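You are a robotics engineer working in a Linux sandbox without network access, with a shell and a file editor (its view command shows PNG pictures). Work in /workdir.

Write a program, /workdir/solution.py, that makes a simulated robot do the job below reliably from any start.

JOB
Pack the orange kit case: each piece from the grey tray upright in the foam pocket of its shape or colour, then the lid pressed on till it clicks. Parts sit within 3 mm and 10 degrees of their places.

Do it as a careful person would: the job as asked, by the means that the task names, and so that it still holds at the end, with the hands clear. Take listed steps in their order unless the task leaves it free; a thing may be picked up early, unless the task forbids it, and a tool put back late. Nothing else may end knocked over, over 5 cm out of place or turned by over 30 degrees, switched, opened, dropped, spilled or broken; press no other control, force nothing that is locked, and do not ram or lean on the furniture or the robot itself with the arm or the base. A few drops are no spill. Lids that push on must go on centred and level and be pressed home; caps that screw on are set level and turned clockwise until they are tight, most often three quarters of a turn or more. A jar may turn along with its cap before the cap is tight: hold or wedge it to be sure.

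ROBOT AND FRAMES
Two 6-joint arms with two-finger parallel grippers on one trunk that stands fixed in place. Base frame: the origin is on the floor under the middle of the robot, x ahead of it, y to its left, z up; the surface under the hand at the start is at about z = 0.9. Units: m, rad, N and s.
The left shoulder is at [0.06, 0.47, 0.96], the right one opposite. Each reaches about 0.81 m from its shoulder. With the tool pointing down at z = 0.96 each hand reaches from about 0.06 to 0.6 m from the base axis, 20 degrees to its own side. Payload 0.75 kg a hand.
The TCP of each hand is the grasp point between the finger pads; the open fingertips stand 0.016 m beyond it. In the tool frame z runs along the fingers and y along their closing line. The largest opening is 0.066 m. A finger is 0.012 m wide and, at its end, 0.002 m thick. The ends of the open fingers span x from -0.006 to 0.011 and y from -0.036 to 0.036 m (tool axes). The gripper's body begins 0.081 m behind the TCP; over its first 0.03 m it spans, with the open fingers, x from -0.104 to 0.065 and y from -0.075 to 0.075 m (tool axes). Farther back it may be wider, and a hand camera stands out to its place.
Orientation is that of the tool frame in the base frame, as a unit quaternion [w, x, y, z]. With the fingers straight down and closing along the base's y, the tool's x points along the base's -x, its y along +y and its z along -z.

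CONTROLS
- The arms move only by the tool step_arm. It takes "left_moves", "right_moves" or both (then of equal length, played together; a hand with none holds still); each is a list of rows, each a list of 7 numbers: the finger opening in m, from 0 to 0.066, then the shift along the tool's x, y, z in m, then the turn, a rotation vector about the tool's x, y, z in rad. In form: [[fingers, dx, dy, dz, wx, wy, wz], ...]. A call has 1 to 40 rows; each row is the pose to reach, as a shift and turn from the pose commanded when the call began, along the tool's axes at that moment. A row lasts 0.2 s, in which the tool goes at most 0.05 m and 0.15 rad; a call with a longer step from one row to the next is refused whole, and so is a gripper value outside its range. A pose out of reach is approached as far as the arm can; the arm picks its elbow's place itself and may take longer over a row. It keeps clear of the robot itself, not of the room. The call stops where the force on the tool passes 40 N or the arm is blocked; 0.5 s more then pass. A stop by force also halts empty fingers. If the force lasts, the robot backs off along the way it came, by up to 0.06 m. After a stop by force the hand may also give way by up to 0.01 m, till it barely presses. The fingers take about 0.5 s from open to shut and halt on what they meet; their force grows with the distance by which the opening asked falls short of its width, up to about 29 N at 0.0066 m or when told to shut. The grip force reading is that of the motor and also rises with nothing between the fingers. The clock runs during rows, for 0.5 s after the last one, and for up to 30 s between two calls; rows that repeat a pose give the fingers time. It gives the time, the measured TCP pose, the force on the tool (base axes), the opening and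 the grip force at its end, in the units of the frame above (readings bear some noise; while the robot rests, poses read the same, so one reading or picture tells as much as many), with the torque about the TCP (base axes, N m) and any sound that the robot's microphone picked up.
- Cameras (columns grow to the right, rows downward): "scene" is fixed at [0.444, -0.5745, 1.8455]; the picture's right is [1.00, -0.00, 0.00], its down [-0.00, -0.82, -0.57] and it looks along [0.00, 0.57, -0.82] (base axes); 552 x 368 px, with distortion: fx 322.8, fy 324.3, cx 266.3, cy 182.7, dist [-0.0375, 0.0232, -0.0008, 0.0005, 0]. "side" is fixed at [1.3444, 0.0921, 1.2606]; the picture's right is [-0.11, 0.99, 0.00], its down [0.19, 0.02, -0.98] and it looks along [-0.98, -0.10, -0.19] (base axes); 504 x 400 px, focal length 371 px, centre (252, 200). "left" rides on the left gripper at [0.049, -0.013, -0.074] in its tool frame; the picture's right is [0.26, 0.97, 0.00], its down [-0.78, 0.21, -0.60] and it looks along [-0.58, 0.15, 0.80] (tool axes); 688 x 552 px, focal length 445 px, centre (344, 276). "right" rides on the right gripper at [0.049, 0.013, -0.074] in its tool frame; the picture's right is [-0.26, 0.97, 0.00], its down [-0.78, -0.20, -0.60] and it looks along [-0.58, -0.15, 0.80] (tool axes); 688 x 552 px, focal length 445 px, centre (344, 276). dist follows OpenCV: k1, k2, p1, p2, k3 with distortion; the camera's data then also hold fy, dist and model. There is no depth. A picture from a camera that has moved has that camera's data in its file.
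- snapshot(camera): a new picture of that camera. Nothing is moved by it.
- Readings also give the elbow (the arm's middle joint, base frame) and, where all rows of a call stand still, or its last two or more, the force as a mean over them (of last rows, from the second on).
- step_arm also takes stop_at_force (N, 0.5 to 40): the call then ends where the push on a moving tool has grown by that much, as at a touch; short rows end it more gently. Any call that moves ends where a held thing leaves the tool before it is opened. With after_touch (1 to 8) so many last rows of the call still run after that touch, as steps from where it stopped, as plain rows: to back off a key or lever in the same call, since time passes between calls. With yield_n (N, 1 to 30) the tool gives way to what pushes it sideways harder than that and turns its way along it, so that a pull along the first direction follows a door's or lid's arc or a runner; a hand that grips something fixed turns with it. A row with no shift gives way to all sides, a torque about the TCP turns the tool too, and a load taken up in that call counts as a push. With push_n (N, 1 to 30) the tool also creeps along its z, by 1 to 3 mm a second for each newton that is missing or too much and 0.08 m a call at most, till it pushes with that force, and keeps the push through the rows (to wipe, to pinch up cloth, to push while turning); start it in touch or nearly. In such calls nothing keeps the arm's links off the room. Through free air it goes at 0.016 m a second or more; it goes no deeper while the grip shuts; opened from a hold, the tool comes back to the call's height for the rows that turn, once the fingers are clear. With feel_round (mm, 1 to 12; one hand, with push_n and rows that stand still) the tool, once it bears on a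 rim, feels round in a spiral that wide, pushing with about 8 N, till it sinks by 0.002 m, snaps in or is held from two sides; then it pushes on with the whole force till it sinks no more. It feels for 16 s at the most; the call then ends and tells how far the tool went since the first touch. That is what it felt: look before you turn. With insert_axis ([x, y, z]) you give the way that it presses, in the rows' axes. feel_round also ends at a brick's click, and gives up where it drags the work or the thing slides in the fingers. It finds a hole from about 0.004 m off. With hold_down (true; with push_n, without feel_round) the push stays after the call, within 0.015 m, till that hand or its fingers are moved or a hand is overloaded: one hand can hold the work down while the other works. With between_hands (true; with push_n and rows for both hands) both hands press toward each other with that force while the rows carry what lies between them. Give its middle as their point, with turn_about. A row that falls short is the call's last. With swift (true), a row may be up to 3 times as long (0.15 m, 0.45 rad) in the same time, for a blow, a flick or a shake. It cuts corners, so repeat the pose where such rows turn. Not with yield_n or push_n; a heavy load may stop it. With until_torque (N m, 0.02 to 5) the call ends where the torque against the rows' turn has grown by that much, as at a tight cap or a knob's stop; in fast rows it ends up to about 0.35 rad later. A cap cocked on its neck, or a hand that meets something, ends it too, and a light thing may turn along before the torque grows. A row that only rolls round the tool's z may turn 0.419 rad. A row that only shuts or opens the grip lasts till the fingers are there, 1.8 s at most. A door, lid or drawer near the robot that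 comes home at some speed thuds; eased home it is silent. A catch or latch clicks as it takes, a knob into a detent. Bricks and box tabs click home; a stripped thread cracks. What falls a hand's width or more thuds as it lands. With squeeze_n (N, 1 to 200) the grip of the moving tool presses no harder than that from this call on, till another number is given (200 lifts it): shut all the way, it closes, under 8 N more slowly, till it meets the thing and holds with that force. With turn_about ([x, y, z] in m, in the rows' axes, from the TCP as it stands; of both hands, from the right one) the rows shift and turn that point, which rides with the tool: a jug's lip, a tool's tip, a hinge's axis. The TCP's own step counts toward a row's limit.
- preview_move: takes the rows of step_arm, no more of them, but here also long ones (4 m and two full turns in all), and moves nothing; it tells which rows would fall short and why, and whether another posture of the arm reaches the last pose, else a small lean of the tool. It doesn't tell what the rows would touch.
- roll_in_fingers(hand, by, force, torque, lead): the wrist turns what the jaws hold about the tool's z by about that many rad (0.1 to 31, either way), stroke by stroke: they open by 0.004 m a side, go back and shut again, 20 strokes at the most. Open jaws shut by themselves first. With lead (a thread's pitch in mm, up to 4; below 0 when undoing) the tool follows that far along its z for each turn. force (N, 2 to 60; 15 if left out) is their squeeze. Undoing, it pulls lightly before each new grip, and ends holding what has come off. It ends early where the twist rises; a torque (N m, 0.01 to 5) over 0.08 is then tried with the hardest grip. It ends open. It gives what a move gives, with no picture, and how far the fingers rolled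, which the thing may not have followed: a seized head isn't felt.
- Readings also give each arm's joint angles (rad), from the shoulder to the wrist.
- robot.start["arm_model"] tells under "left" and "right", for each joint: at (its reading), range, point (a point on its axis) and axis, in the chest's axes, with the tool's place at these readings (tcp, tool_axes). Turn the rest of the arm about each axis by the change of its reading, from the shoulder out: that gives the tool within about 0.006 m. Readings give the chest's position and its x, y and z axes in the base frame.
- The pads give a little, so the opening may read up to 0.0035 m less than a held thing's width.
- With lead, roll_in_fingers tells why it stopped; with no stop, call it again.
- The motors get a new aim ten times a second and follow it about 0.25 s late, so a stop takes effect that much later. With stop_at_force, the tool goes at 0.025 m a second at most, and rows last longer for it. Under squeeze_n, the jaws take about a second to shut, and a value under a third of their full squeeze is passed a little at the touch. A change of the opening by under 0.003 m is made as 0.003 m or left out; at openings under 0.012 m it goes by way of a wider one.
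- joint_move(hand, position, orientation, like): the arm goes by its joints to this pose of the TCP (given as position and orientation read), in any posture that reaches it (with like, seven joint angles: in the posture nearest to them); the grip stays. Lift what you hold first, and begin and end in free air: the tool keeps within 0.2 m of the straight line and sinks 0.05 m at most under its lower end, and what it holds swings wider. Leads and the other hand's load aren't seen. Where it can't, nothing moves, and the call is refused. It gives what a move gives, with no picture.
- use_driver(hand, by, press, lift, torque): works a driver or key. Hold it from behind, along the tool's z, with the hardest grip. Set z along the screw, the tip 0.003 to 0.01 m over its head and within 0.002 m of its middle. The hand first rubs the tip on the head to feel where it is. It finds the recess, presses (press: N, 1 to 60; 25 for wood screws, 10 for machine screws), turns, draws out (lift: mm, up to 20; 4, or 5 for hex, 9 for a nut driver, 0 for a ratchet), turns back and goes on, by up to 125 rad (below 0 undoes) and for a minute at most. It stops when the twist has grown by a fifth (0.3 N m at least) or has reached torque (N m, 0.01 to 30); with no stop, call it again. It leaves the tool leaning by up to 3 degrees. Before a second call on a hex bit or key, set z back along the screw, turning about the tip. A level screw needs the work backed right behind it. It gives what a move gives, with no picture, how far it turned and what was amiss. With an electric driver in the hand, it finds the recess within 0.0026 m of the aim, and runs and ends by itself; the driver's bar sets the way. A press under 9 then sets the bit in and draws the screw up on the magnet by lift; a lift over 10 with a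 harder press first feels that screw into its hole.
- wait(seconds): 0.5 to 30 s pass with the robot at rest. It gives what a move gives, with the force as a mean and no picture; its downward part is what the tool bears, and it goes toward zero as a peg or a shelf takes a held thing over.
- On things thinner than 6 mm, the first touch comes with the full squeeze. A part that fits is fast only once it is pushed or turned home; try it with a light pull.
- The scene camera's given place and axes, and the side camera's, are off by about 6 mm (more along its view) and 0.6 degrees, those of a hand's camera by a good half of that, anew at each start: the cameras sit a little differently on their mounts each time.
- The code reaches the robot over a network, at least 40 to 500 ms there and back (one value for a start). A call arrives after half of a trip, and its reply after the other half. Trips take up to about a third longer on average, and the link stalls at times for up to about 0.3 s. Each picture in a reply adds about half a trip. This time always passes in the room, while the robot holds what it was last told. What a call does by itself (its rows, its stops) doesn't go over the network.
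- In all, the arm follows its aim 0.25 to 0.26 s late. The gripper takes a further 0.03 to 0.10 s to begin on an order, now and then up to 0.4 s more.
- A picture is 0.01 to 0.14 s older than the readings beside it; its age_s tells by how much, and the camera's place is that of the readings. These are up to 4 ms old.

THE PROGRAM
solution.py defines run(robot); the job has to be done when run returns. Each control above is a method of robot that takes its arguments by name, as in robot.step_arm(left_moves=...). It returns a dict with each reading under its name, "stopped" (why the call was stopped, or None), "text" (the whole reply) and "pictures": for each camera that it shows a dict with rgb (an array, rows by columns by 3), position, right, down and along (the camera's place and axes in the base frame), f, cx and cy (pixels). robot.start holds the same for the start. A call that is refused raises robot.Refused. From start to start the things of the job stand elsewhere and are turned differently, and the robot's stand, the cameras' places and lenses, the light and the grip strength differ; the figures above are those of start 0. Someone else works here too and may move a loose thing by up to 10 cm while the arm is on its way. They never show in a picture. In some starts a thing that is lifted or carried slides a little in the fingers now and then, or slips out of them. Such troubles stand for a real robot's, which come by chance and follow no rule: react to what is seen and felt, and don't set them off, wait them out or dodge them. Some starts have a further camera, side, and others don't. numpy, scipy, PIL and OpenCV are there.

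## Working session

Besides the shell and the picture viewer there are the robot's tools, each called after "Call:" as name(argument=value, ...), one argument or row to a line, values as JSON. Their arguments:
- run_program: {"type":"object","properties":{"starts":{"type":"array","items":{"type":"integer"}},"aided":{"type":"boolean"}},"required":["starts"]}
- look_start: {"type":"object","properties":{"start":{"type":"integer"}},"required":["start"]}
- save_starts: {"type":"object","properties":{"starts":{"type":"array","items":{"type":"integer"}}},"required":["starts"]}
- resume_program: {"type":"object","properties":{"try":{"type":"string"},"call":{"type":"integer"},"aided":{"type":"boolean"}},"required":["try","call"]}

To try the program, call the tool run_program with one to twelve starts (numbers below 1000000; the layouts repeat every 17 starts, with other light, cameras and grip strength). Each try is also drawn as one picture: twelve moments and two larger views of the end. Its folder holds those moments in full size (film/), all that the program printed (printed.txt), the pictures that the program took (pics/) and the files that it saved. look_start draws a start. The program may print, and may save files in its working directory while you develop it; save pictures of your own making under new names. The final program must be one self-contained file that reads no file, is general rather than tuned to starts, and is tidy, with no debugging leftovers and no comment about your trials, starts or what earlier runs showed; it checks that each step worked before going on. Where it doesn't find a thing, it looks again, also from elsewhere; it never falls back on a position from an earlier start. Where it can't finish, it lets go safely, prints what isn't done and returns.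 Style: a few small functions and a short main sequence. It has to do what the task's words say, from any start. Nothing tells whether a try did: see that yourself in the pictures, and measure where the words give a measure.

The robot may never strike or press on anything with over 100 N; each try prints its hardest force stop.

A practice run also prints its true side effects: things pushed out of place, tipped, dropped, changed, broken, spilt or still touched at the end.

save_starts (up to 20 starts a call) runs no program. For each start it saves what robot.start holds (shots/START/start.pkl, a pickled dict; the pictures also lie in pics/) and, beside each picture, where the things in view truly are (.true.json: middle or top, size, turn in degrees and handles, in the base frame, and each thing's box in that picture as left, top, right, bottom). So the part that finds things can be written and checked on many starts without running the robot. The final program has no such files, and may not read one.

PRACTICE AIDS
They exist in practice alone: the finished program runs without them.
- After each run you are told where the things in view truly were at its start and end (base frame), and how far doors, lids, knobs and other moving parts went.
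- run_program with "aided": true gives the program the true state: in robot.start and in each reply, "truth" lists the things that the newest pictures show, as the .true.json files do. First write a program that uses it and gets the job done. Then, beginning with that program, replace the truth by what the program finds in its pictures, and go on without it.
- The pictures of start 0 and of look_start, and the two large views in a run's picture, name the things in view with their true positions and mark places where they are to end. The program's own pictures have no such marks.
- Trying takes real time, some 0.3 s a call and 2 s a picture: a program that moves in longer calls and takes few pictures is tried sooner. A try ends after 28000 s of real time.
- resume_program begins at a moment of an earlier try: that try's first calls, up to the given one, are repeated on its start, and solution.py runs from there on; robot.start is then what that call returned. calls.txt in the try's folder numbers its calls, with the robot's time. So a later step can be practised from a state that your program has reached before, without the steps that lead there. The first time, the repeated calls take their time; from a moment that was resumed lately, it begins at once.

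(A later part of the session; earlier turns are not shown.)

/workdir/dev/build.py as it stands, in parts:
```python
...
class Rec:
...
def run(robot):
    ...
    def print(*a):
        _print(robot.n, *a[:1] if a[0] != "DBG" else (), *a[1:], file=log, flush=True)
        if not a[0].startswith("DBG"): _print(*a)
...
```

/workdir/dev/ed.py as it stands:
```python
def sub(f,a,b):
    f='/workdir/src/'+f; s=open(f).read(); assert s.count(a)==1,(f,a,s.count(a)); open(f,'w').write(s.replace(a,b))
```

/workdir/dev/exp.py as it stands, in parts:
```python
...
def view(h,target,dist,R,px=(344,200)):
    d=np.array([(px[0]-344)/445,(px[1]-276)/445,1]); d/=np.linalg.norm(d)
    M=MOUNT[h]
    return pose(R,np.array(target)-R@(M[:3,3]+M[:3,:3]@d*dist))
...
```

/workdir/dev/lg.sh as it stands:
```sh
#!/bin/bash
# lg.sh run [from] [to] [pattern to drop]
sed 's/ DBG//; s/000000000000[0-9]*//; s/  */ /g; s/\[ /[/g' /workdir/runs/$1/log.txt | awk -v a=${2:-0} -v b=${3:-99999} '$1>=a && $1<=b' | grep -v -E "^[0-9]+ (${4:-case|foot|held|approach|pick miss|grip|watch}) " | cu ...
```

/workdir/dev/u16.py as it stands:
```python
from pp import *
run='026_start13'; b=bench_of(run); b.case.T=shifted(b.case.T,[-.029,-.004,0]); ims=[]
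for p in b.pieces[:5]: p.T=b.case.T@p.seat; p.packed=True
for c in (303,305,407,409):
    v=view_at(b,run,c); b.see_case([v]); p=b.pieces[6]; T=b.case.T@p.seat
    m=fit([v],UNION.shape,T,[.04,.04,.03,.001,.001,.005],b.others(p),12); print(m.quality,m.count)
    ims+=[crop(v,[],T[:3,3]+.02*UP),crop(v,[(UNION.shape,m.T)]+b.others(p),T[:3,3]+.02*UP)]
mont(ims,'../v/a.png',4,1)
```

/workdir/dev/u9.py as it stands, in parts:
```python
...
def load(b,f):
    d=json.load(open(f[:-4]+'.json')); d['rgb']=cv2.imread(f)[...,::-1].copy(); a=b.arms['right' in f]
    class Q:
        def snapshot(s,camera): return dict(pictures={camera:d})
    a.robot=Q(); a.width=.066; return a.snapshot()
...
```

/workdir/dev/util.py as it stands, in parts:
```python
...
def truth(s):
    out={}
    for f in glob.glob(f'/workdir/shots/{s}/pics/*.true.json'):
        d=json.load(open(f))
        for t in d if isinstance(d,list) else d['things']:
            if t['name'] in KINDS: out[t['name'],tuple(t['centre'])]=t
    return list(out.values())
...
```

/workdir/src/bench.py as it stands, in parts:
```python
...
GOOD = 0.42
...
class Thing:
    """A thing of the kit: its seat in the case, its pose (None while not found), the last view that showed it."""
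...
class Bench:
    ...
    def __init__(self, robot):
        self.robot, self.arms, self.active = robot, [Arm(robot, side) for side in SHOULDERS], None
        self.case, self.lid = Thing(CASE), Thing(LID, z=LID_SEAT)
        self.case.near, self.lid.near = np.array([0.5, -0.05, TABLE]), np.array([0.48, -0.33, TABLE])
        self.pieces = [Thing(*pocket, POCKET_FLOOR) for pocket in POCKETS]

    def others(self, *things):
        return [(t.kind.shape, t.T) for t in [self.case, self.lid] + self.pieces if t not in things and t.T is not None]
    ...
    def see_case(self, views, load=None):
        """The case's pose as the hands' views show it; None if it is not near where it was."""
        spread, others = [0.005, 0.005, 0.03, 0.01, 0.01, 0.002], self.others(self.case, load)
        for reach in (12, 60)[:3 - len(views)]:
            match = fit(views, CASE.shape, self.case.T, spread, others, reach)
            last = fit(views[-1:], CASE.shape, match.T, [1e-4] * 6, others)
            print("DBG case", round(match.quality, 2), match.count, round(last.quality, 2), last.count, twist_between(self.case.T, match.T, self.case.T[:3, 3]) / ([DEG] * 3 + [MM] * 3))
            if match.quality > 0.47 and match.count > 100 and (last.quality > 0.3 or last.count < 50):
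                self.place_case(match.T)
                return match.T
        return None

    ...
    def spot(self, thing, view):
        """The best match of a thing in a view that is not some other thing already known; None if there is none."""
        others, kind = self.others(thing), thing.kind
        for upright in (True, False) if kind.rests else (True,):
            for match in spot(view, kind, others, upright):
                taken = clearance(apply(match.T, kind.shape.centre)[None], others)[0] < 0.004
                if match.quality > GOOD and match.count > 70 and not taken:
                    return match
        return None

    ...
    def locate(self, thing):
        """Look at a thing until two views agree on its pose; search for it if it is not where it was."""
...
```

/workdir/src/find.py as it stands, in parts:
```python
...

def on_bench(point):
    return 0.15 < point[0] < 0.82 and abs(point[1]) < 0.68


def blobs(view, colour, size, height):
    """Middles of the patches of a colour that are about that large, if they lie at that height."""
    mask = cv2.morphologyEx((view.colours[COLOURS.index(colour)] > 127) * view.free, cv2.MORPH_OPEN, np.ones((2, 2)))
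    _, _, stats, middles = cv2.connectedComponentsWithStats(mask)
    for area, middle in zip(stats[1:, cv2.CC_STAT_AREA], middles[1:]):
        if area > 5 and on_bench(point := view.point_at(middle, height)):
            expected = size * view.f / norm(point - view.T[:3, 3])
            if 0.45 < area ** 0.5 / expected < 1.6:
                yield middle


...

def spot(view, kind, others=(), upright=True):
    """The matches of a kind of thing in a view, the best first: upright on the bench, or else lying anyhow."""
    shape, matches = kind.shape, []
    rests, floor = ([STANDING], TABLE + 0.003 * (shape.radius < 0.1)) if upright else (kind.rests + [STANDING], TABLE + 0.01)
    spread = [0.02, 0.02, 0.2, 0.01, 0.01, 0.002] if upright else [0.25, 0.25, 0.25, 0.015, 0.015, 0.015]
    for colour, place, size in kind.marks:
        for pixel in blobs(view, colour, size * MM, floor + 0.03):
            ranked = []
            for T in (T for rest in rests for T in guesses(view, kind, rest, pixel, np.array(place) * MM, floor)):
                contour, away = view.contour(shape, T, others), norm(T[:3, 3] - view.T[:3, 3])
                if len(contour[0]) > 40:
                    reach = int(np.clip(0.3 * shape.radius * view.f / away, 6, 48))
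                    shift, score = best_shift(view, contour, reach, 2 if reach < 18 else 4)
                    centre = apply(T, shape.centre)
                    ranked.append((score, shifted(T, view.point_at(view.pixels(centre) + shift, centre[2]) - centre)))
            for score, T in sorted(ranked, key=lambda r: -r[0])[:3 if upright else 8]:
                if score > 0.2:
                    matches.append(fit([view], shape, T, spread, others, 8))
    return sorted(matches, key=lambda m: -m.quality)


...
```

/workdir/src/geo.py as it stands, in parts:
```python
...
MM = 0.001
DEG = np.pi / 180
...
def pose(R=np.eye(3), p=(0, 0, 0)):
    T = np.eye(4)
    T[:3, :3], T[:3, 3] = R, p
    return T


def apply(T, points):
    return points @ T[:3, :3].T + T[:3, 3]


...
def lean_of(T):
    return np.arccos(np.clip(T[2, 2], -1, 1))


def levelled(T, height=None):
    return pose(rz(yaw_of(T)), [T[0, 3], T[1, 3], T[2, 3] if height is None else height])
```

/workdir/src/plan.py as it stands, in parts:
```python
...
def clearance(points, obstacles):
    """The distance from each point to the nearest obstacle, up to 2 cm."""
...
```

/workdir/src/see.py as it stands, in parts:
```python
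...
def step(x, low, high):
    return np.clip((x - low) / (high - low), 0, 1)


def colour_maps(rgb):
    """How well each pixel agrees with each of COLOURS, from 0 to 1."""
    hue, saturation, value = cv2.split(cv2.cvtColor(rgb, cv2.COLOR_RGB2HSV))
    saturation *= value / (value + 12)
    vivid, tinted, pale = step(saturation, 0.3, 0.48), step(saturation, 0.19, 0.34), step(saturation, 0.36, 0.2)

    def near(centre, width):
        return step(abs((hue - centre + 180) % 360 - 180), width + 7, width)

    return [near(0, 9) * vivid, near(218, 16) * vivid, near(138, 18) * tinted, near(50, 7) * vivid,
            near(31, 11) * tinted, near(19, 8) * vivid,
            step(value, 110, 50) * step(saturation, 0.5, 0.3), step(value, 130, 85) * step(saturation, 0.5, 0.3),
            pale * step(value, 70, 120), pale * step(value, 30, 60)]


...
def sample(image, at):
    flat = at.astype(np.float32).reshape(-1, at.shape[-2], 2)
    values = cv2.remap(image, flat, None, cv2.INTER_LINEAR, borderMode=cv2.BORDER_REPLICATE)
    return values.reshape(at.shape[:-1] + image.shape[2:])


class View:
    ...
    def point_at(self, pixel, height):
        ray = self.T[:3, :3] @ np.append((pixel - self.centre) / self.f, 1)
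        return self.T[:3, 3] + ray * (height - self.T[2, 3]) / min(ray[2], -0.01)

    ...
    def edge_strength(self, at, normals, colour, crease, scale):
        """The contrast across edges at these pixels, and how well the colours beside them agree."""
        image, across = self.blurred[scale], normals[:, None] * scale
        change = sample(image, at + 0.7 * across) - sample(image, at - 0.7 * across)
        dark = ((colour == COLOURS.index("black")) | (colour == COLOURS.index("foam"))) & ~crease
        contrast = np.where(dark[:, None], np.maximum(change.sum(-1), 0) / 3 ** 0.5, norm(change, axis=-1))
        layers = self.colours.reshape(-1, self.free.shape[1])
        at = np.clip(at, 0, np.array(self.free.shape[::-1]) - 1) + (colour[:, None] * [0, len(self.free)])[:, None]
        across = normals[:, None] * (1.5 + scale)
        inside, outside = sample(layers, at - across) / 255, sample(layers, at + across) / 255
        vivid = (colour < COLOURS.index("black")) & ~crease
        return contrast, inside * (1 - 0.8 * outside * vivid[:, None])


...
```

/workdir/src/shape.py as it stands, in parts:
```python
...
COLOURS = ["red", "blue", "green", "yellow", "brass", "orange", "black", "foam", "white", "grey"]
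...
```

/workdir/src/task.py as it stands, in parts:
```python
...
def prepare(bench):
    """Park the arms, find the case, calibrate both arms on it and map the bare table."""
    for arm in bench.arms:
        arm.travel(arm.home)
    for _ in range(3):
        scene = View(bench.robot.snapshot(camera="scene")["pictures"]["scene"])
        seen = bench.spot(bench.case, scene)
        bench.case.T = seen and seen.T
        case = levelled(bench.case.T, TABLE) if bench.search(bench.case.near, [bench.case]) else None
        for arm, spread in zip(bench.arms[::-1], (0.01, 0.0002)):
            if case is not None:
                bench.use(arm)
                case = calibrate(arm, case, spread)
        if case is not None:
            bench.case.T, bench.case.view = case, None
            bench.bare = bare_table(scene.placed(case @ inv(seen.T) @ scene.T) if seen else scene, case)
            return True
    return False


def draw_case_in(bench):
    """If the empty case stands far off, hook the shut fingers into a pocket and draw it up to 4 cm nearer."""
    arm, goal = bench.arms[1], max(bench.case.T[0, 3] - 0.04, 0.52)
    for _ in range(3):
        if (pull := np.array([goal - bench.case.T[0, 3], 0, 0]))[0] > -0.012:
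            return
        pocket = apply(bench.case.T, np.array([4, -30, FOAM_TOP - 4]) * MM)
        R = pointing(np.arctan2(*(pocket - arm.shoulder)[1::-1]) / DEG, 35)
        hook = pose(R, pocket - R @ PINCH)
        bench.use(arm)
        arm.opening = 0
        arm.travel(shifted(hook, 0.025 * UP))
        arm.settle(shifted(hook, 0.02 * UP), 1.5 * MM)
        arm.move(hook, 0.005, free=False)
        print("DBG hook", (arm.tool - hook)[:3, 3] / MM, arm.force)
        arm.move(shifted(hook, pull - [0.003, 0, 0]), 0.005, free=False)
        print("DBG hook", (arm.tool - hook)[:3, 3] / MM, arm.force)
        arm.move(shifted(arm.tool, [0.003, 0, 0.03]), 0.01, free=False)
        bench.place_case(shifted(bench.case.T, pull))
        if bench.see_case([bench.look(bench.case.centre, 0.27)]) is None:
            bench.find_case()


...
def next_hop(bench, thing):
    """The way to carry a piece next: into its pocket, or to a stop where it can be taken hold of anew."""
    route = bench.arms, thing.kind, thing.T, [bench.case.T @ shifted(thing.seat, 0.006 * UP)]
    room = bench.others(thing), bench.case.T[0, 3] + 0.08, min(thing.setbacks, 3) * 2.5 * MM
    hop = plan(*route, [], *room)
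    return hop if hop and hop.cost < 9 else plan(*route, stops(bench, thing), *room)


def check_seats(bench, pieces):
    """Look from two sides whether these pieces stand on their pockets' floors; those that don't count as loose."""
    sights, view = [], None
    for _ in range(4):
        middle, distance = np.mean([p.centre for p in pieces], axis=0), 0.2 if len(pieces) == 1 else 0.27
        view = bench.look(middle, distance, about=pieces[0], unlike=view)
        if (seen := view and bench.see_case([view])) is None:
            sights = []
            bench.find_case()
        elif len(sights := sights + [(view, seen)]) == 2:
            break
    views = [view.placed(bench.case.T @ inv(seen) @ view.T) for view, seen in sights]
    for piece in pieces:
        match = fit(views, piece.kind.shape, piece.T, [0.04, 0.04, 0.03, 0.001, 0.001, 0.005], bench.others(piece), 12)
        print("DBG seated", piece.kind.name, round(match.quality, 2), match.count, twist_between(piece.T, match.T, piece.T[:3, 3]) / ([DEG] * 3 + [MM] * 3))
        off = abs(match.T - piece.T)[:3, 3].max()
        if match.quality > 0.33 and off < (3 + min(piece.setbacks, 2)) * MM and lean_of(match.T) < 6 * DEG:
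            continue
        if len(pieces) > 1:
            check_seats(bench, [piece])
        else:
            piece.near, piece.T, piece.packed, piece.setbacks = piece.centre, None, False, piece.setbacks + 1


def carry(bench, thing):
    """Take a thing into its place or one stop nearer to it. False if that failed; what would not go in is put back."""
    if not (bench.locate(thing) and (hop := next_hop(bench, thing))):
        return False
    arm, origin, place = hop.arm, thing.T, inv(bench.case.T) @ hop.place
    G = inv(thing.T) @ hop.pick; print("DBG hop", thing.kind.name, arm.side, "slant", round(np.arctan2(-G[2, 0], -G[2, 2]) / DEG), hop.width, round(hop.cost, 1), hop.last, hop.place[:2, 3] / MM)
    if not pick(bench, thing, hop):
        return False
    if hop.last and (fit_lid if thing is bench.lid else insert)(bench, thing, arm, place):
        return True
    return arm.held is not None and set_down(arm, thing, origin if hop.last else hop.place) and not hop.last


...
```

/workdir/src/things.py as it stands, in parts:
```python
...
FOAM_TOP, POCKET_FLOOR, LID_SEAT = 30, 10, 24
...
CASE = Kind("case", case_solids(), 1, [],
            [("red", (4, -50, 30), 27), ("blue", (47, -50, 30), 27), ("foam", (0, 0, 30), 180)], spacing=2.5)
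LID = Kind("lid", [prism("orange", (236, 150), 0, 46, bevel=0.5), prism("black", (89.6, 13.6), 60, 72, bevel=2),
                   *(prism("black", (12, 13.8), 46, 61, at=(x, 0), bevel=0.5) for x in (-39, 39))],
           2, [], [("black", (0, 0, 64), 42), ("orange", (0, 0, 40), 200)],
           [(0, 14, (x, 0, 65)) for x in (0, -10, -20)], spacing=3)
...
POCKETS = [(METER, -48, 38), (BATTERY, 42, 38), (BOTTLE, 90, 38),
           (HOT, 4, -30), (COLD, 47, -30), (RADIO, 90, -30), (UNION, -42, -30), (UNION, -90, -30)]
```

View /workdir/v/a.png

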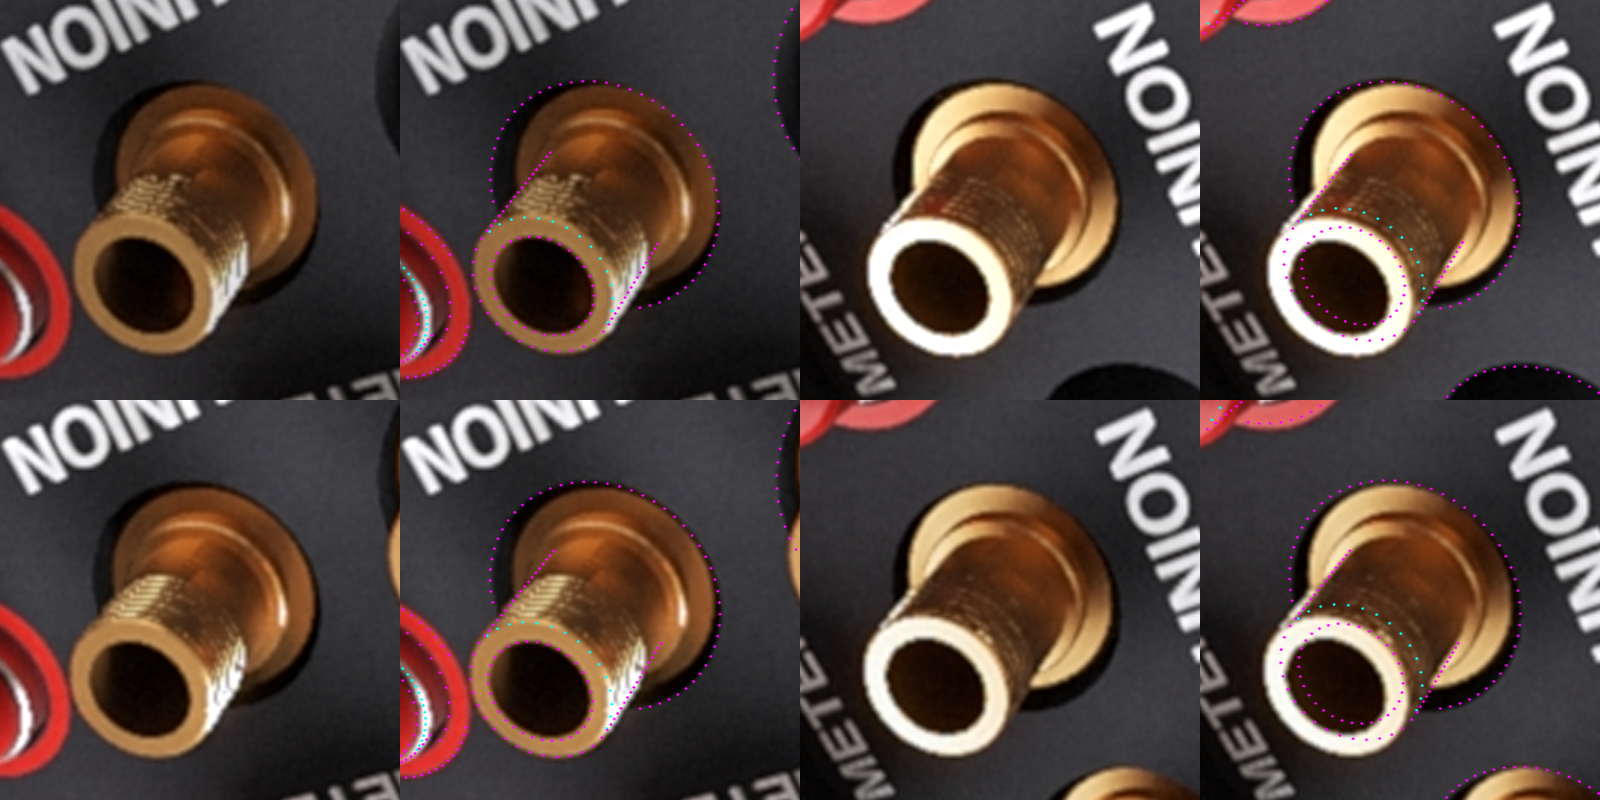

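```bash
cd /workdir/dev; python - <<'E'
from ed import sub
sub('see.py','''    """How well each pixel agrees with each of COLOURS, from 0 to 1."""''','''    """How well each pixel agrees with each of COLOURS, from 0 to 1; last, with brass and the glints on it."""''')
sub('see.py','''    return [near(0, 9) * vivid, near(218, 16) * vivid, near(138, 18) * tinted, near(50, 7) * vivid,
            near(31, 11) * tinted, near(19, 8) * vivid,
            step(value, 110, 50) * step(saturation, 0.5, 0.3), step(value, 130, 85) * step(saturation, 0.5, 0.3),
            pale * step(value, 70, 120), pale * step(value, 30, 60)]
''','''    brass, dull = near(31, 11) * tinted, step(saturation, 0.5, 0.3)
    glints = 0.8 * step(value, 205, 240) * cv2.dilate(brass, np.ones((21, 21)))
    return [near(0, 9) * vivid, near(218, 16) * vivid, near(138, 18) * tinted, near(50, 7) * vivid, brass,
            near(19, 8) * vivid, dull * step(value, 110, 50), dull * step(value, 130, 85),
            pale * step(value, 70, 120), pale * step(value, 30, 60), np.maximum(brass, glints)]
''')
sub('see.py','''        at = np.clip(at, 0, np.array(self.free.shape[::-1]) - 1) + (colour[:, None] * [0, len(self.free)])[:, None]
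        across = normals[:, None] * (1.5 + scale)
        inside, outside = sample(layers, at - across) / 255, sample(layers, at + across) / 255
''','''        at, across = np.clip(at, 0, np.array(self.free.shape[::-1]) - 1), normals[:, None] * (1.5 + scale)
        shiny = np.where(colour == COLOURS.index("brass"), len(COLOURS), colour)
        inside, outside = (sample(layers, at + side * across + layer[:, None, None] * [0, len(self.free)]) / 255
                           for side, layer in ((-1, shiny), (1, colour)))
''')
E
python u16.py; cat > u17.py <<'E'
from u4 import *
for s in range(17):
    th=truth(s); c=[t for t in th if KINDS[t['name']] is CASE]; c=np.array(c[0]['centre']) if c else np.array([.515,.02,0])
    P=np.array([t['centre'] for t in th if KINDS[t['name']] not in (CASE,LID)])-c
    d={}
    for f in glob.glob(f'/workdir/shots/{s}/pics/*.true.json'):
        j=json.load(open(f))
        for t in j if isinstance(j,list) else j['things']:
            if 'centre' in t and t['name'] not in KINDS and 'tray' not in t['name']: d[t['name']]=((np.array(t['centre'])-c)[:2]*1000).round()
    print(s,P[:,:2].min(0)*1000,P[:,:2].max(0)*1000,{k[:14]:v.tolist() for k,v in d.items() if v[0]<260 and ('brass' in k or 'valve' in k or 'meter' in k)})
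E
python u17.py
```

```text
DBG case 0.59 798 0.59 798 [ 0.2  0.1 -0.3 -1.7 -0.5 -0.7]
0.3814871524306545 99
DBG case 0.63 475 0.63 475 [-0.  -0.2 -0.   0.8  0.2 -0.9]
0.31389869968258444 93
DBG case 0.58 743 0.58 743 [ 0.2  0.1 -0.   0.1 -0.7 -1. ]
0.3916210942358047 101
DBG case 0.46 533 0.46 533 [ 0.1 -0.2  0.   0.7  1.  -1. ]
DBG case 0.46 533 0.46 533 [ 0.1 -0.2  0.   0.7  1.  -1. ]
0.2841452841686191 94
0 [-151.  192.] [  8. 464.] {}
1 [-110.  200.] [ 65. 402.] {'printed meter ': [200.0, 203.0]}
2 [-149.  193.] [ 10. 423.] {}
3 [-149.  149.] [ 67. 427.] {}
4 [-151.  144.] [ 32. 480.] {'printed meter ': [215.0, 193.0]}
5 [-151.  210.] [ 32. 477.] {}
6 [-147.  187.] [ 34. 526.] {}
7 [-135.  150.] [ 38. 480.] {'printed meter ': [200.0, 203.0]}
8 [-123.  148.] [ 64. 456.] {}
9 [-127.  150.] [ 29. 410.] {}
10 [-142.  149.] [ 40. 453.] {}
11 [-150.  147.] [ 66. 479.] {}
12 [-149.  193.] [  8. 461.] {'printed meter ': [200.0, 203.0]}
13 [-138.  174.] [  8. 394.] {}
14 [-136.  215.] [-19. 437.] {}
15 [-109.  216.] [ 68. 442.] {'printed meter ': [200.0, 203.0]}
16 [-180.  201.] [ 18. 406.] {'printed meter ': [200.0, 203.0]}
```

```bash
cd /workdir/dev; python - <<'E'
from ed import sub
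sub('see.py','''    return [near(0, 9) * vivid, near(218, 16) * vivid, near(138, 18) * tinted, near(50, 7) * vivid, brass,
            near(19, 8) * vivid, dull * step(value, 110, 50), dull * step(value, 130, 85),
''','''    black = np.maximum(dull * step(value, 110, 50), step(value, 65, 40))
    return [near(0, 9) * vivid, near(218, 16) * vivid, near(138, 18) * tinted, near(50, 7) * vivid, brass,
            near(19, 8) * vivid, black, dull * step(value, 130, 85),
''')
E
python u16.py
```

```text
DBG case 0.61 798 0.61 798 [ 0.2  0.1 -0.3 -1.7 -0.5 -0.7]
0.5893555120954284 98
DBG case 0.68 474 0.67 475 [ 0.  -0.1 -0.   0.8  0.2 -0.9]
0.546841992562721 98
DBG case 0.63 743 0.63 742 [ 0.2  0.  -0.   0.1 -0.7 -1. ]
0.5978730876934081 98
DBG case 0.52 533 0.52 533 [ 0.1 -0.2  0.   0.7  1.  -1. ]
0.5891595311509814 96
```

View /workdir/v/a.png

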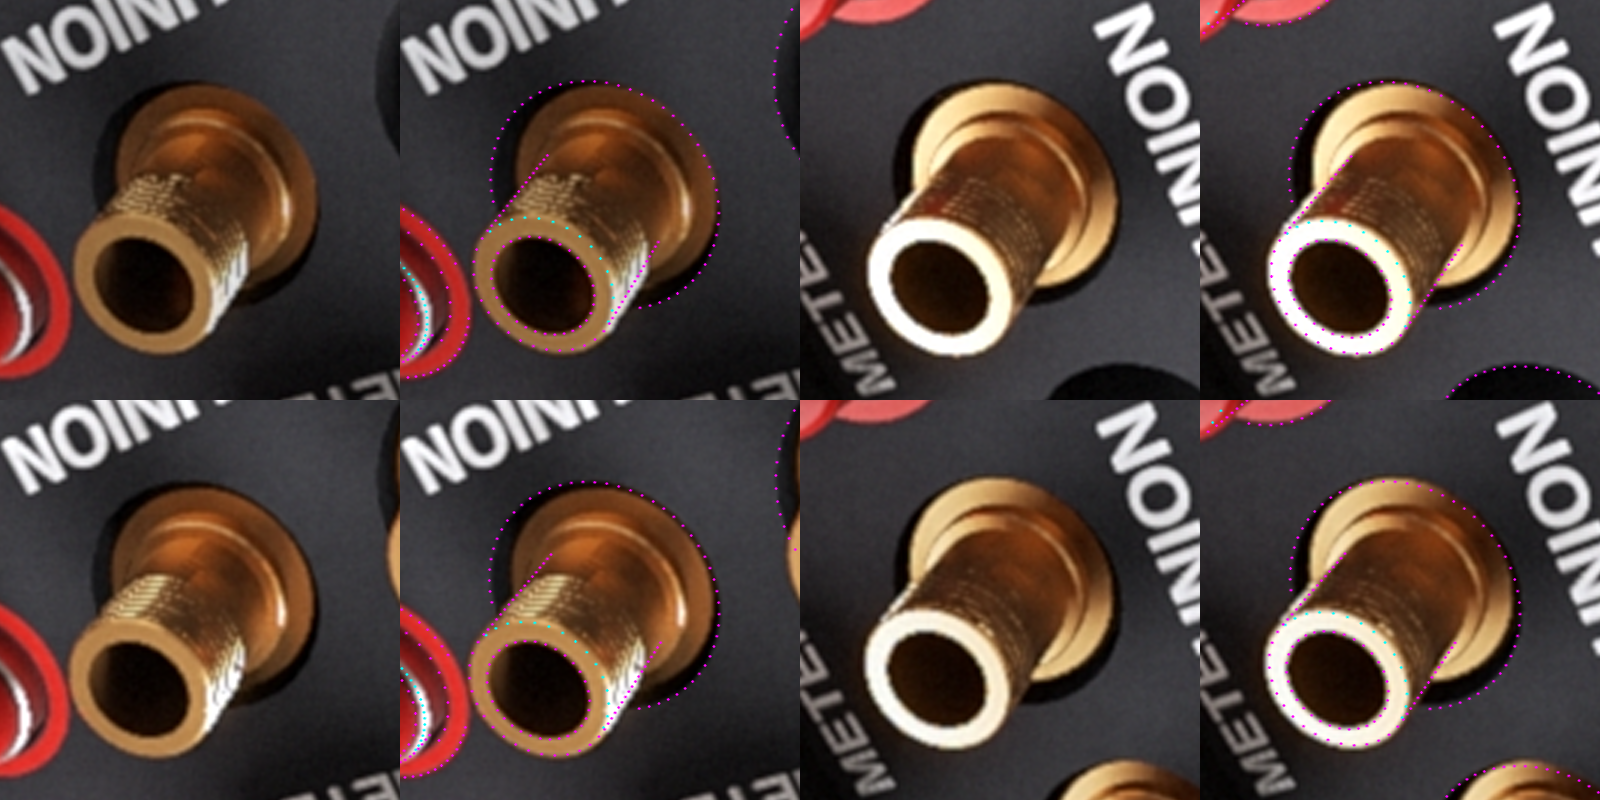

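```bash
cd /workdir/dev; python - <<'E'
from ed import sub
sub('find.py','''def on_bench(point):
    return 0.15 < point[0] < 0.82 and abs(point[1]) < 0.68


def blobs(view, colour, size, height):''','''def on_bench(point, far):
    return 0.15 < point[0] < far and abs(point[1]) < 0.68


def blobs(view, colour, size, height, far):''')
sub('find.py','on_bench(point := view.point_at(middle, height))','on_bench(point := view.point_at(middle, height), far)')
sub('find.py','def spot(view, kind, others=(), upright=True):','def spot(view, kind, others=(), upright=True, far=1.0):')
sub('find.py','floor + 0.03):','floor + 0.03, far):')
sub('bench.py','''            for match in spot(view, kind, others, upright):
                taken = clearance(apply(match.T, kind.shape.centre)[None], others)[0] < 0.004
                if match.quality > GOOD and match.count > 70 and not taken:
''','''            for match in spot(view, kind, others, upright, self.far):
                centre = apply(match.T, kind.shape.centre)
                taken = clearance(centre[None], others)[0] < 0.004
                if match.quality > GOOD and match.count > 70 and on_bench(centre, self.far) and not taken:
''')
sub('bench.py','''        self.pieces = [Thing(*pocket, POCKET_FLOOR) for pocket in POCKETS]
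''','''        self.pieces = [Thing(*pocket, POCKET_FLOOR) for pocket in POCKETS]
        self.far, self.bare = 0.82, None
''')
sub('bench.py','match.quality > 0.47 and match.count > 100','match.quality > 0.42 and match.count > 100')
sub('task.py','''            bench.case.T, bench.case.view = case, None
''','''            bench.case.T, bench.case.view, bench.far = case, None, case[0, 3] + 0.18
''')
sub('task.py','FOAM_TOP - 4]) * MM)','FOAM_TOP - 6]) * MM)')
sub('task.py','pull - [0.003, 0, 0])','pull - [0.008, 0, 0])')
sub('task.py','match.quality > 0.33 and off','match.quality > 0.28 and off')
sub('task.py','''def carry(bench, thing):
    """Take a thing into its place or one stop nearer to it. False if that failed; what would not go in is put back."""
    if not (bench.locate(thing) and (hop := next_hop(bench, thing))):
        return False
''','''def claim_seat(bench, thing):
    """Count a piece as packed if it stands in a pocket of its kind already."""
    for other in bench.pieces:
        seat = bench.case.T @ other.seat
        if other.kind is thing.kind and not other.packed and abs(thing.T - seat)[:3, 3].max() < 4 * MM and lean_of(thing.T) < 6 * DEG:
            thing.seat, other.seat = other.seat, thing.seat
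            thing.T, thing.packed = pose(levelled(thing.T)[:3, :3], seat[:3, 3]), True
    return thing.packed


def carry(bench, thing):
    """Take a thing into its place or one stop nearer to it. False if that failed; what would not go in is put back."""
    if not bench.locate(thing):
        return False
    if claim_seat(bench, thing) or not (hop := next_hop(bench, thing)):
        return thing.packed
''')
E
sed -i 's/_print(robot.n, \*a\[:1\] if a\[0\] != "DBG" else (), \*a\[1:\], file/_print(robot.n, *a, file/' build.py; python build.py 1500; cd ..; python -c "import solution"
```

```text
(no output)
```

Call:
run_program(
  starts=[13,14],
)

```text
start 13: the program ran to its end; ended at 770 s after 410 calls; force stops 0; side effects: none; picture: runs/027_start13/film.png
truly, at the start (base frame, m): trial meter middle [0.534, 0.394, 0.927], turned -87.0 degrees; spare battery pack middle [0.479, 0.329, 0.929], turned 36.0 degrees; sealant bottle middle [0.428, 0.277, 0.93], turned -55.0 degrees; pipe union middle [0.427, 0.199, 0.927], turned -43.0 degrees; pipe union middle [0.502, 0.194, 0.927], turned 74.0 degrees; hot line transmitter middle [0.49, 0.281, 0.93], turned -175.0 degrees; cold line transmitter middle [0.573, 0.278, 0.93], turned -78.0 degrees; radio module middle [0.481, 0.414, 0.93], turned 104.0 degrees; orange case lid middle [0.496, -0.325, 0.936], turned -166.0 degrees; kit goods tray middle [0.493, 0.322, 0.905], turned -87.0 degrees; orange kit case middle [0.565, 0.02, 0.915], turned -90.0 degrees; flash button middle [0.677, -0.543, 0.943], slid to -0.0 (shut 0.0, open 0.002)
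truly, at the end (base frame, m): trial meter middle [0.569, 0.064, 0.933], turned -90.0 degrees; spare battery pack middle [0.569, -0.025, 0.935], turned -90.0 degrees; sealant bottle middle [0.568, -0.074, 0.936], turned -80.0 degrees; pipe union middle [0.501, 0.059, 0.933], turned -44.0 degrees; pipe union middle [0.5, 0.107, 0.933], turned 58.0 degrees; hot line transmitter middle [0.501, 0.012, 0.936], turned 170.0 degrees; cold line transmitter middle [0.5, -0.031, 0.936], turned 167.0 degrees; radio module middle [0.5, -0.074, 0.936], turned 89.0 degrees; orange case lid middle [0.53, 0.017, 0.96], turned -90.0 degrees; kit goods tray middle [0.493, 0.322, 0.905], turned -87.0 degrees; flash button middle [0.677, -0.543, 0.943], slid to -0.0 (shut 0.0, open 0.002)
truly, parts that move: flash button slides from 0 (shut) to 2 (open) mm: -0 at the start, -0 to -0 on the way, -0 at the end; programmer lid turns from 0 (shut) to 105 (open) degrees: -0 at the start, -0 to -0 on the way, -0 at the end; brass union nut turns from 0 (shut) to 360 (open) degrees: 0 at the start, 0 to 0 on the way, 0 at the end; meter power button slides from 0 (shut) to 1 (open) mm: -0 at the start, -0 to -0 on the way, -0 at the end; hand pump plunger slides from 0 (shut) to 35 (open) mm: -0 at the start, -0 to -0 on the way, -0 at the end; red vent tap turns from 0 (shut) to 90 (open) degrees: 90 at the start, 90 to 90 on the way, 90 at the end
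The case is packed and its lid has clicked shut.
calls 410 real 913

start 14: the program ran to its end; ended at 1007 s after 509 calls; force stops 0; side effects: none; picture: runs/027_start14/film.png
truly, at the start (base frame, m): trial meter middle [0.588, 0.323, 0.927], turned 99.0 degrees; spare battery pack middle [0.564, 0.138, 0.929], turned 140.0 degrees; sealant bottle middle [0.479, 0.357, 0.93], turned -84.0 degrees; pipe union middle [0.596, 0.217, 0.927], turned 93.0 degrees; pipe union middle [0.487, 0.185, 0.927], turned -94.0 degrees; hot line transmitter middle [0.547, 0.226, 0.93], turned -123.0 degrees; cold line transmitter middle [0.484, 0.302, 0.93], turned -84.0 degrees; radio module middle [0.5, 0.135, 0.93], turned -165.0 degrees; orange case lid middle [0.57, -0.385, 0.936], turned 86.0 degrees; kit goods tray middle [0.538, 0.247, 0.905], turned -84.0 degrees; orange kit case middle [0.615, -0.08, 0.915], turned -90.0 degrees
truly, at the end (base frame, m): trial meter middle [0.618, -0.034, 0.933], turned 92.0 degrees; spare battery pack middle [0.621, -0.124, 0.935], turned 92.0 degrees; sealant bottle middle [0.623, -0.172, 0.936], turned -175.0 degrees; pipe union middle [0.549, 0.005, 0.933], turned 81.0 degrees; pipe union middle [0.55, -0.043, 0.933], turned -62.0 degrees; hot line transmitter middle [0.552, -0.088, 0.936], turned -121.0 degrees; cold line transmitter middle [0.554, -0.131, 0.936], turned -55.0 degrees; radio module middle [0.502, 0.133, 0.93], turned -164.0 degrees; orange case lid middle [0.57, -0.385, 0.936], turned 86.0 degrees; kit goods tray middle [0.538, 0.247, 0.905], turned -84.0 degrees
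truly, parts that move: brass union nut turns from 0 (shut) to 360 (open) degrees: 0 at the start, 0 to 0 on the way, 0 at the end; top tool drawer slides from 0 (shut) to 475 (open) mm: 0 at the start, 0 to 0 on the way, 0 at the end; left double base unit door turns from 0 (shut) to 108 (open) degrees: 0 at the start, 0 to 0 on the way, 0 at the end; logger rocker switch turns from -11 (shut) to 11 (open) degrees: -11 at the start, -11 to -11 on the way, -11 at the end; meter power button slides from 0 (shut) to 1 (open) mm: -0 at the start, -0 to -0 on the way, -0 at the end; spare drawer slides from 0 (shut) to 105 (open) mm: 0 at the start, 0 to 0 on the way, 0 at the end; back nuts drawer slides from 0 (shut) to 105 (open) mm: 0 at the start, 0 to 0 on the way, 0 at the end; spacers drawer slides from 0 (shut) to 105 (open) mm: 0 at the start, 0 to 0 on the way, 0 at the end
Not in place: radio, lid
calls 509 real 1178
```

```bash
cd /workdir; dev/lg.sh 027_start13 300 999 "case|foot|held|approach|pick miss|grip"; echo; dev/lg.sh 027_start14 0 999 "case|foot|held|approach|pick miss|grip|locate|found|set down|seated"
```

```text
309 seated union 0.59 200 [0.1 0.3 0. 0.3 0.7 0.2]
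311 locate union 0.53 245 True [499.8 194.1 928.5] 0.0
311 hop union left slant 10 0.021 5.2 True [494.2 104.6]
335 seated union 0.58 200 [-0.7 -0.5 0. 0.2 -0.8 -0. ]
339 seated meter 0.57 652 [0.2 -0.7 0.2 1.4 -0.3 0.1]
339 seated battery 0.6 250 [0.1 0.1 0. 0.8 1. -1.3]
339 seated sealant 0.44 464 [-2.2 -2.7 -0.1 1.8 -2.2 0.1]
339 seated hot transmitter 0.55 356 [0.4 -0.4 0.3 1.1 -0.2 0.4]
339 seated cold transmitter 0.61 358 [0.1 0. -0.1 0.4 -0.6 0.3]
339 seated radio 0.68 310 [-1. -0.9 -0.7 1.7 -1.5 -1.3]
339 seated union 0.59 203 [-0.8 2.4 0.3 -1.6 -0.2 0.8]
339 seated union 0.65 130 [-0.4 0.8 0.1 -0.8 -0.4 0. ]
343 locate lid 0.64 391 True [492.9 -325.2 935.6] 0.0
343 hop lid right slant 5 0.014 15.4 False [492.9 -325.2]
356 set down [1. -0.7 0.6]
360 locate lid 0.69 354 False [496.6 -328.4 936.3] 1.2
362 locate lid 0.65 447 True [496.9 -328. 936.7] 0.0
362 hop lid right slant 50 0.014 10.2 True [524.2 13.7]
376 watch 0.54 555 [0.1 0.3 0. 1. -1.7 0.2]
376 rim [3.1 0. 68.7] [69.1 67.8 69.7 68.4]
380 watch 0.52 549 [0. -0.1 0.1 -0.4 -0.2 0.1]
380 rim [-1.6 0.2 45.7] [36.8 46.8 44.6 54.6]
384 watch 0.42 540 [-0.1 -0. -0.1 0.7 -0. -0.7]
384 rim [-2. -2.5 36.1] [27. 34.3 37.9 45.2]
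386 watch 0.4 543 [-1.9 1.4 0.6 -2.3 -0. 1.3]
386 rim [-5.7 -2. 30.8] [32. 30.9 30.8 29.7]
390 watch 0.54 555 [-0. -0.5 -0.1 1.2 -1.7 -0.5]
390 rim [1.6 0.5 71.5] [71.3 72.1 71. 71.7]
394 watch 0.42 535 [0.7 0.7 0.4 -1.9 1. 0.2]
394 rim [-4.2 2.4 40. ] [42. 32.6 47.5 38.1]
398 watch 0.45 540 [-0. -0.2 -0. 1. -0.4 -0.4]
398 rim [-1.6 2.2 38.8] [38.1 30.3 47.3 39.5]
400 watch 0.4 549 [-1.4 0.6 -0.2 -0.1 -1.4 -0.5]
400 rim [-0.5 0.9 24.7] [24.8 24.7 24.8 24.6]
401 press 10 [-6.4 -6.6 8.2] [-0.1 0.2 0.5 0.3 0.2 -0.1] False
402 press 15 [-5.1 -6.5 13.8] [-0.2 0.6 1. 0.7 0.3 -0.4] False
403 press 20 [-0.7 -2.7 18.9] [-0.1 0.4 0.9 1.1 0.6 -0.9] False
404 heard: snap
404 press 25 [1.7 0. 24.5] [-0.1 0.7 0.6 0.5 0.1 -3. ] True
410 The case is packed and its lid has clicked shut.

20 calibrate right 6 1.21 [1.8 0.4 -0.5 -4.2 -0.3 1.6] [1.1 2.6 -0.2] [0.2 0.2 0.1] [2.4 0.2 -3.1] [2.7 0.4 -3.7] [615.7 -75. ]
35 calibrate left 6 0.81 [1.4 0.3 -0.4 -1.7 -2.1 -1.8] [-15.3 0.7 4.1] [0.2 0.1 -0. ] [3.3 -1.3 -2.1] [2.3 0.4 -0.9] [615.7 -75. ]
45 hook [-0.8 1.4 6.7] [0.7 1.2 4.8]
46 hook [-40.2 -6.3 11.4] [4.7 1.5 3.5]
54 hop meter left slant 30 0.04 17.8 False [459.7 -31. ]
78 hop meter right slant 60 0.05 11.7 True [616.4 -29.1]
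86 STOP step_arm stopped in row 8 (right hand): the held thing left the tool; the commanded pose is now the measured one
87 lost meter
94 gone radio 0.2 189
94 gone union 0.18 248
94 hop battery left slant 20 0.02 12.6 False [451.7 53. ]
111 hop sealant left slant 10 0.029 12.4 False [451.7 53. ]
132 hop sealant right slant 30 0.029 7.0 True [623.5 -166.9]
140 hop hot transmitter left slant 20 0.021 14.6 False [499.7 61. ]
159 hop hot transmitter right slant -35 0.021 9.8 True [551.2 -84.5]
195 gone radio 0.18 135
195 hop cold transmitter left slant 40 0.021 12.6 False [451.7 -99. ]
219 hop cold transmitter right slant 20 0.021 5.3 True [553.7 -126.2]
263 hop union left slant 50 0.021 8.6 True [549. -37.4]
292 hop union left slant 40 0.021 6.8 True [548.7 10.8]
321 hop battery left slant 50 0.02 16.1 False [463.7 -135. ]
334 hop sealant right slant 30 0.029 6.6 True [624.7 -165.8]
365 hop radio left slant 35 0.022 15.4 False [447.7 53. ]
372 hop meter right slant -55 0.05 12.9 True [617.3 -29.1]
402 hop battery left slant 20 0.02 11.8 False [459.7 41. ]
425 hop battery left slant 20 0.02 11.0 False [459.7 41. ]
475 hop battery right slant 40 0.036 6.5 True [621.6 -118.6]
509 Not in place: radio, lid
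```

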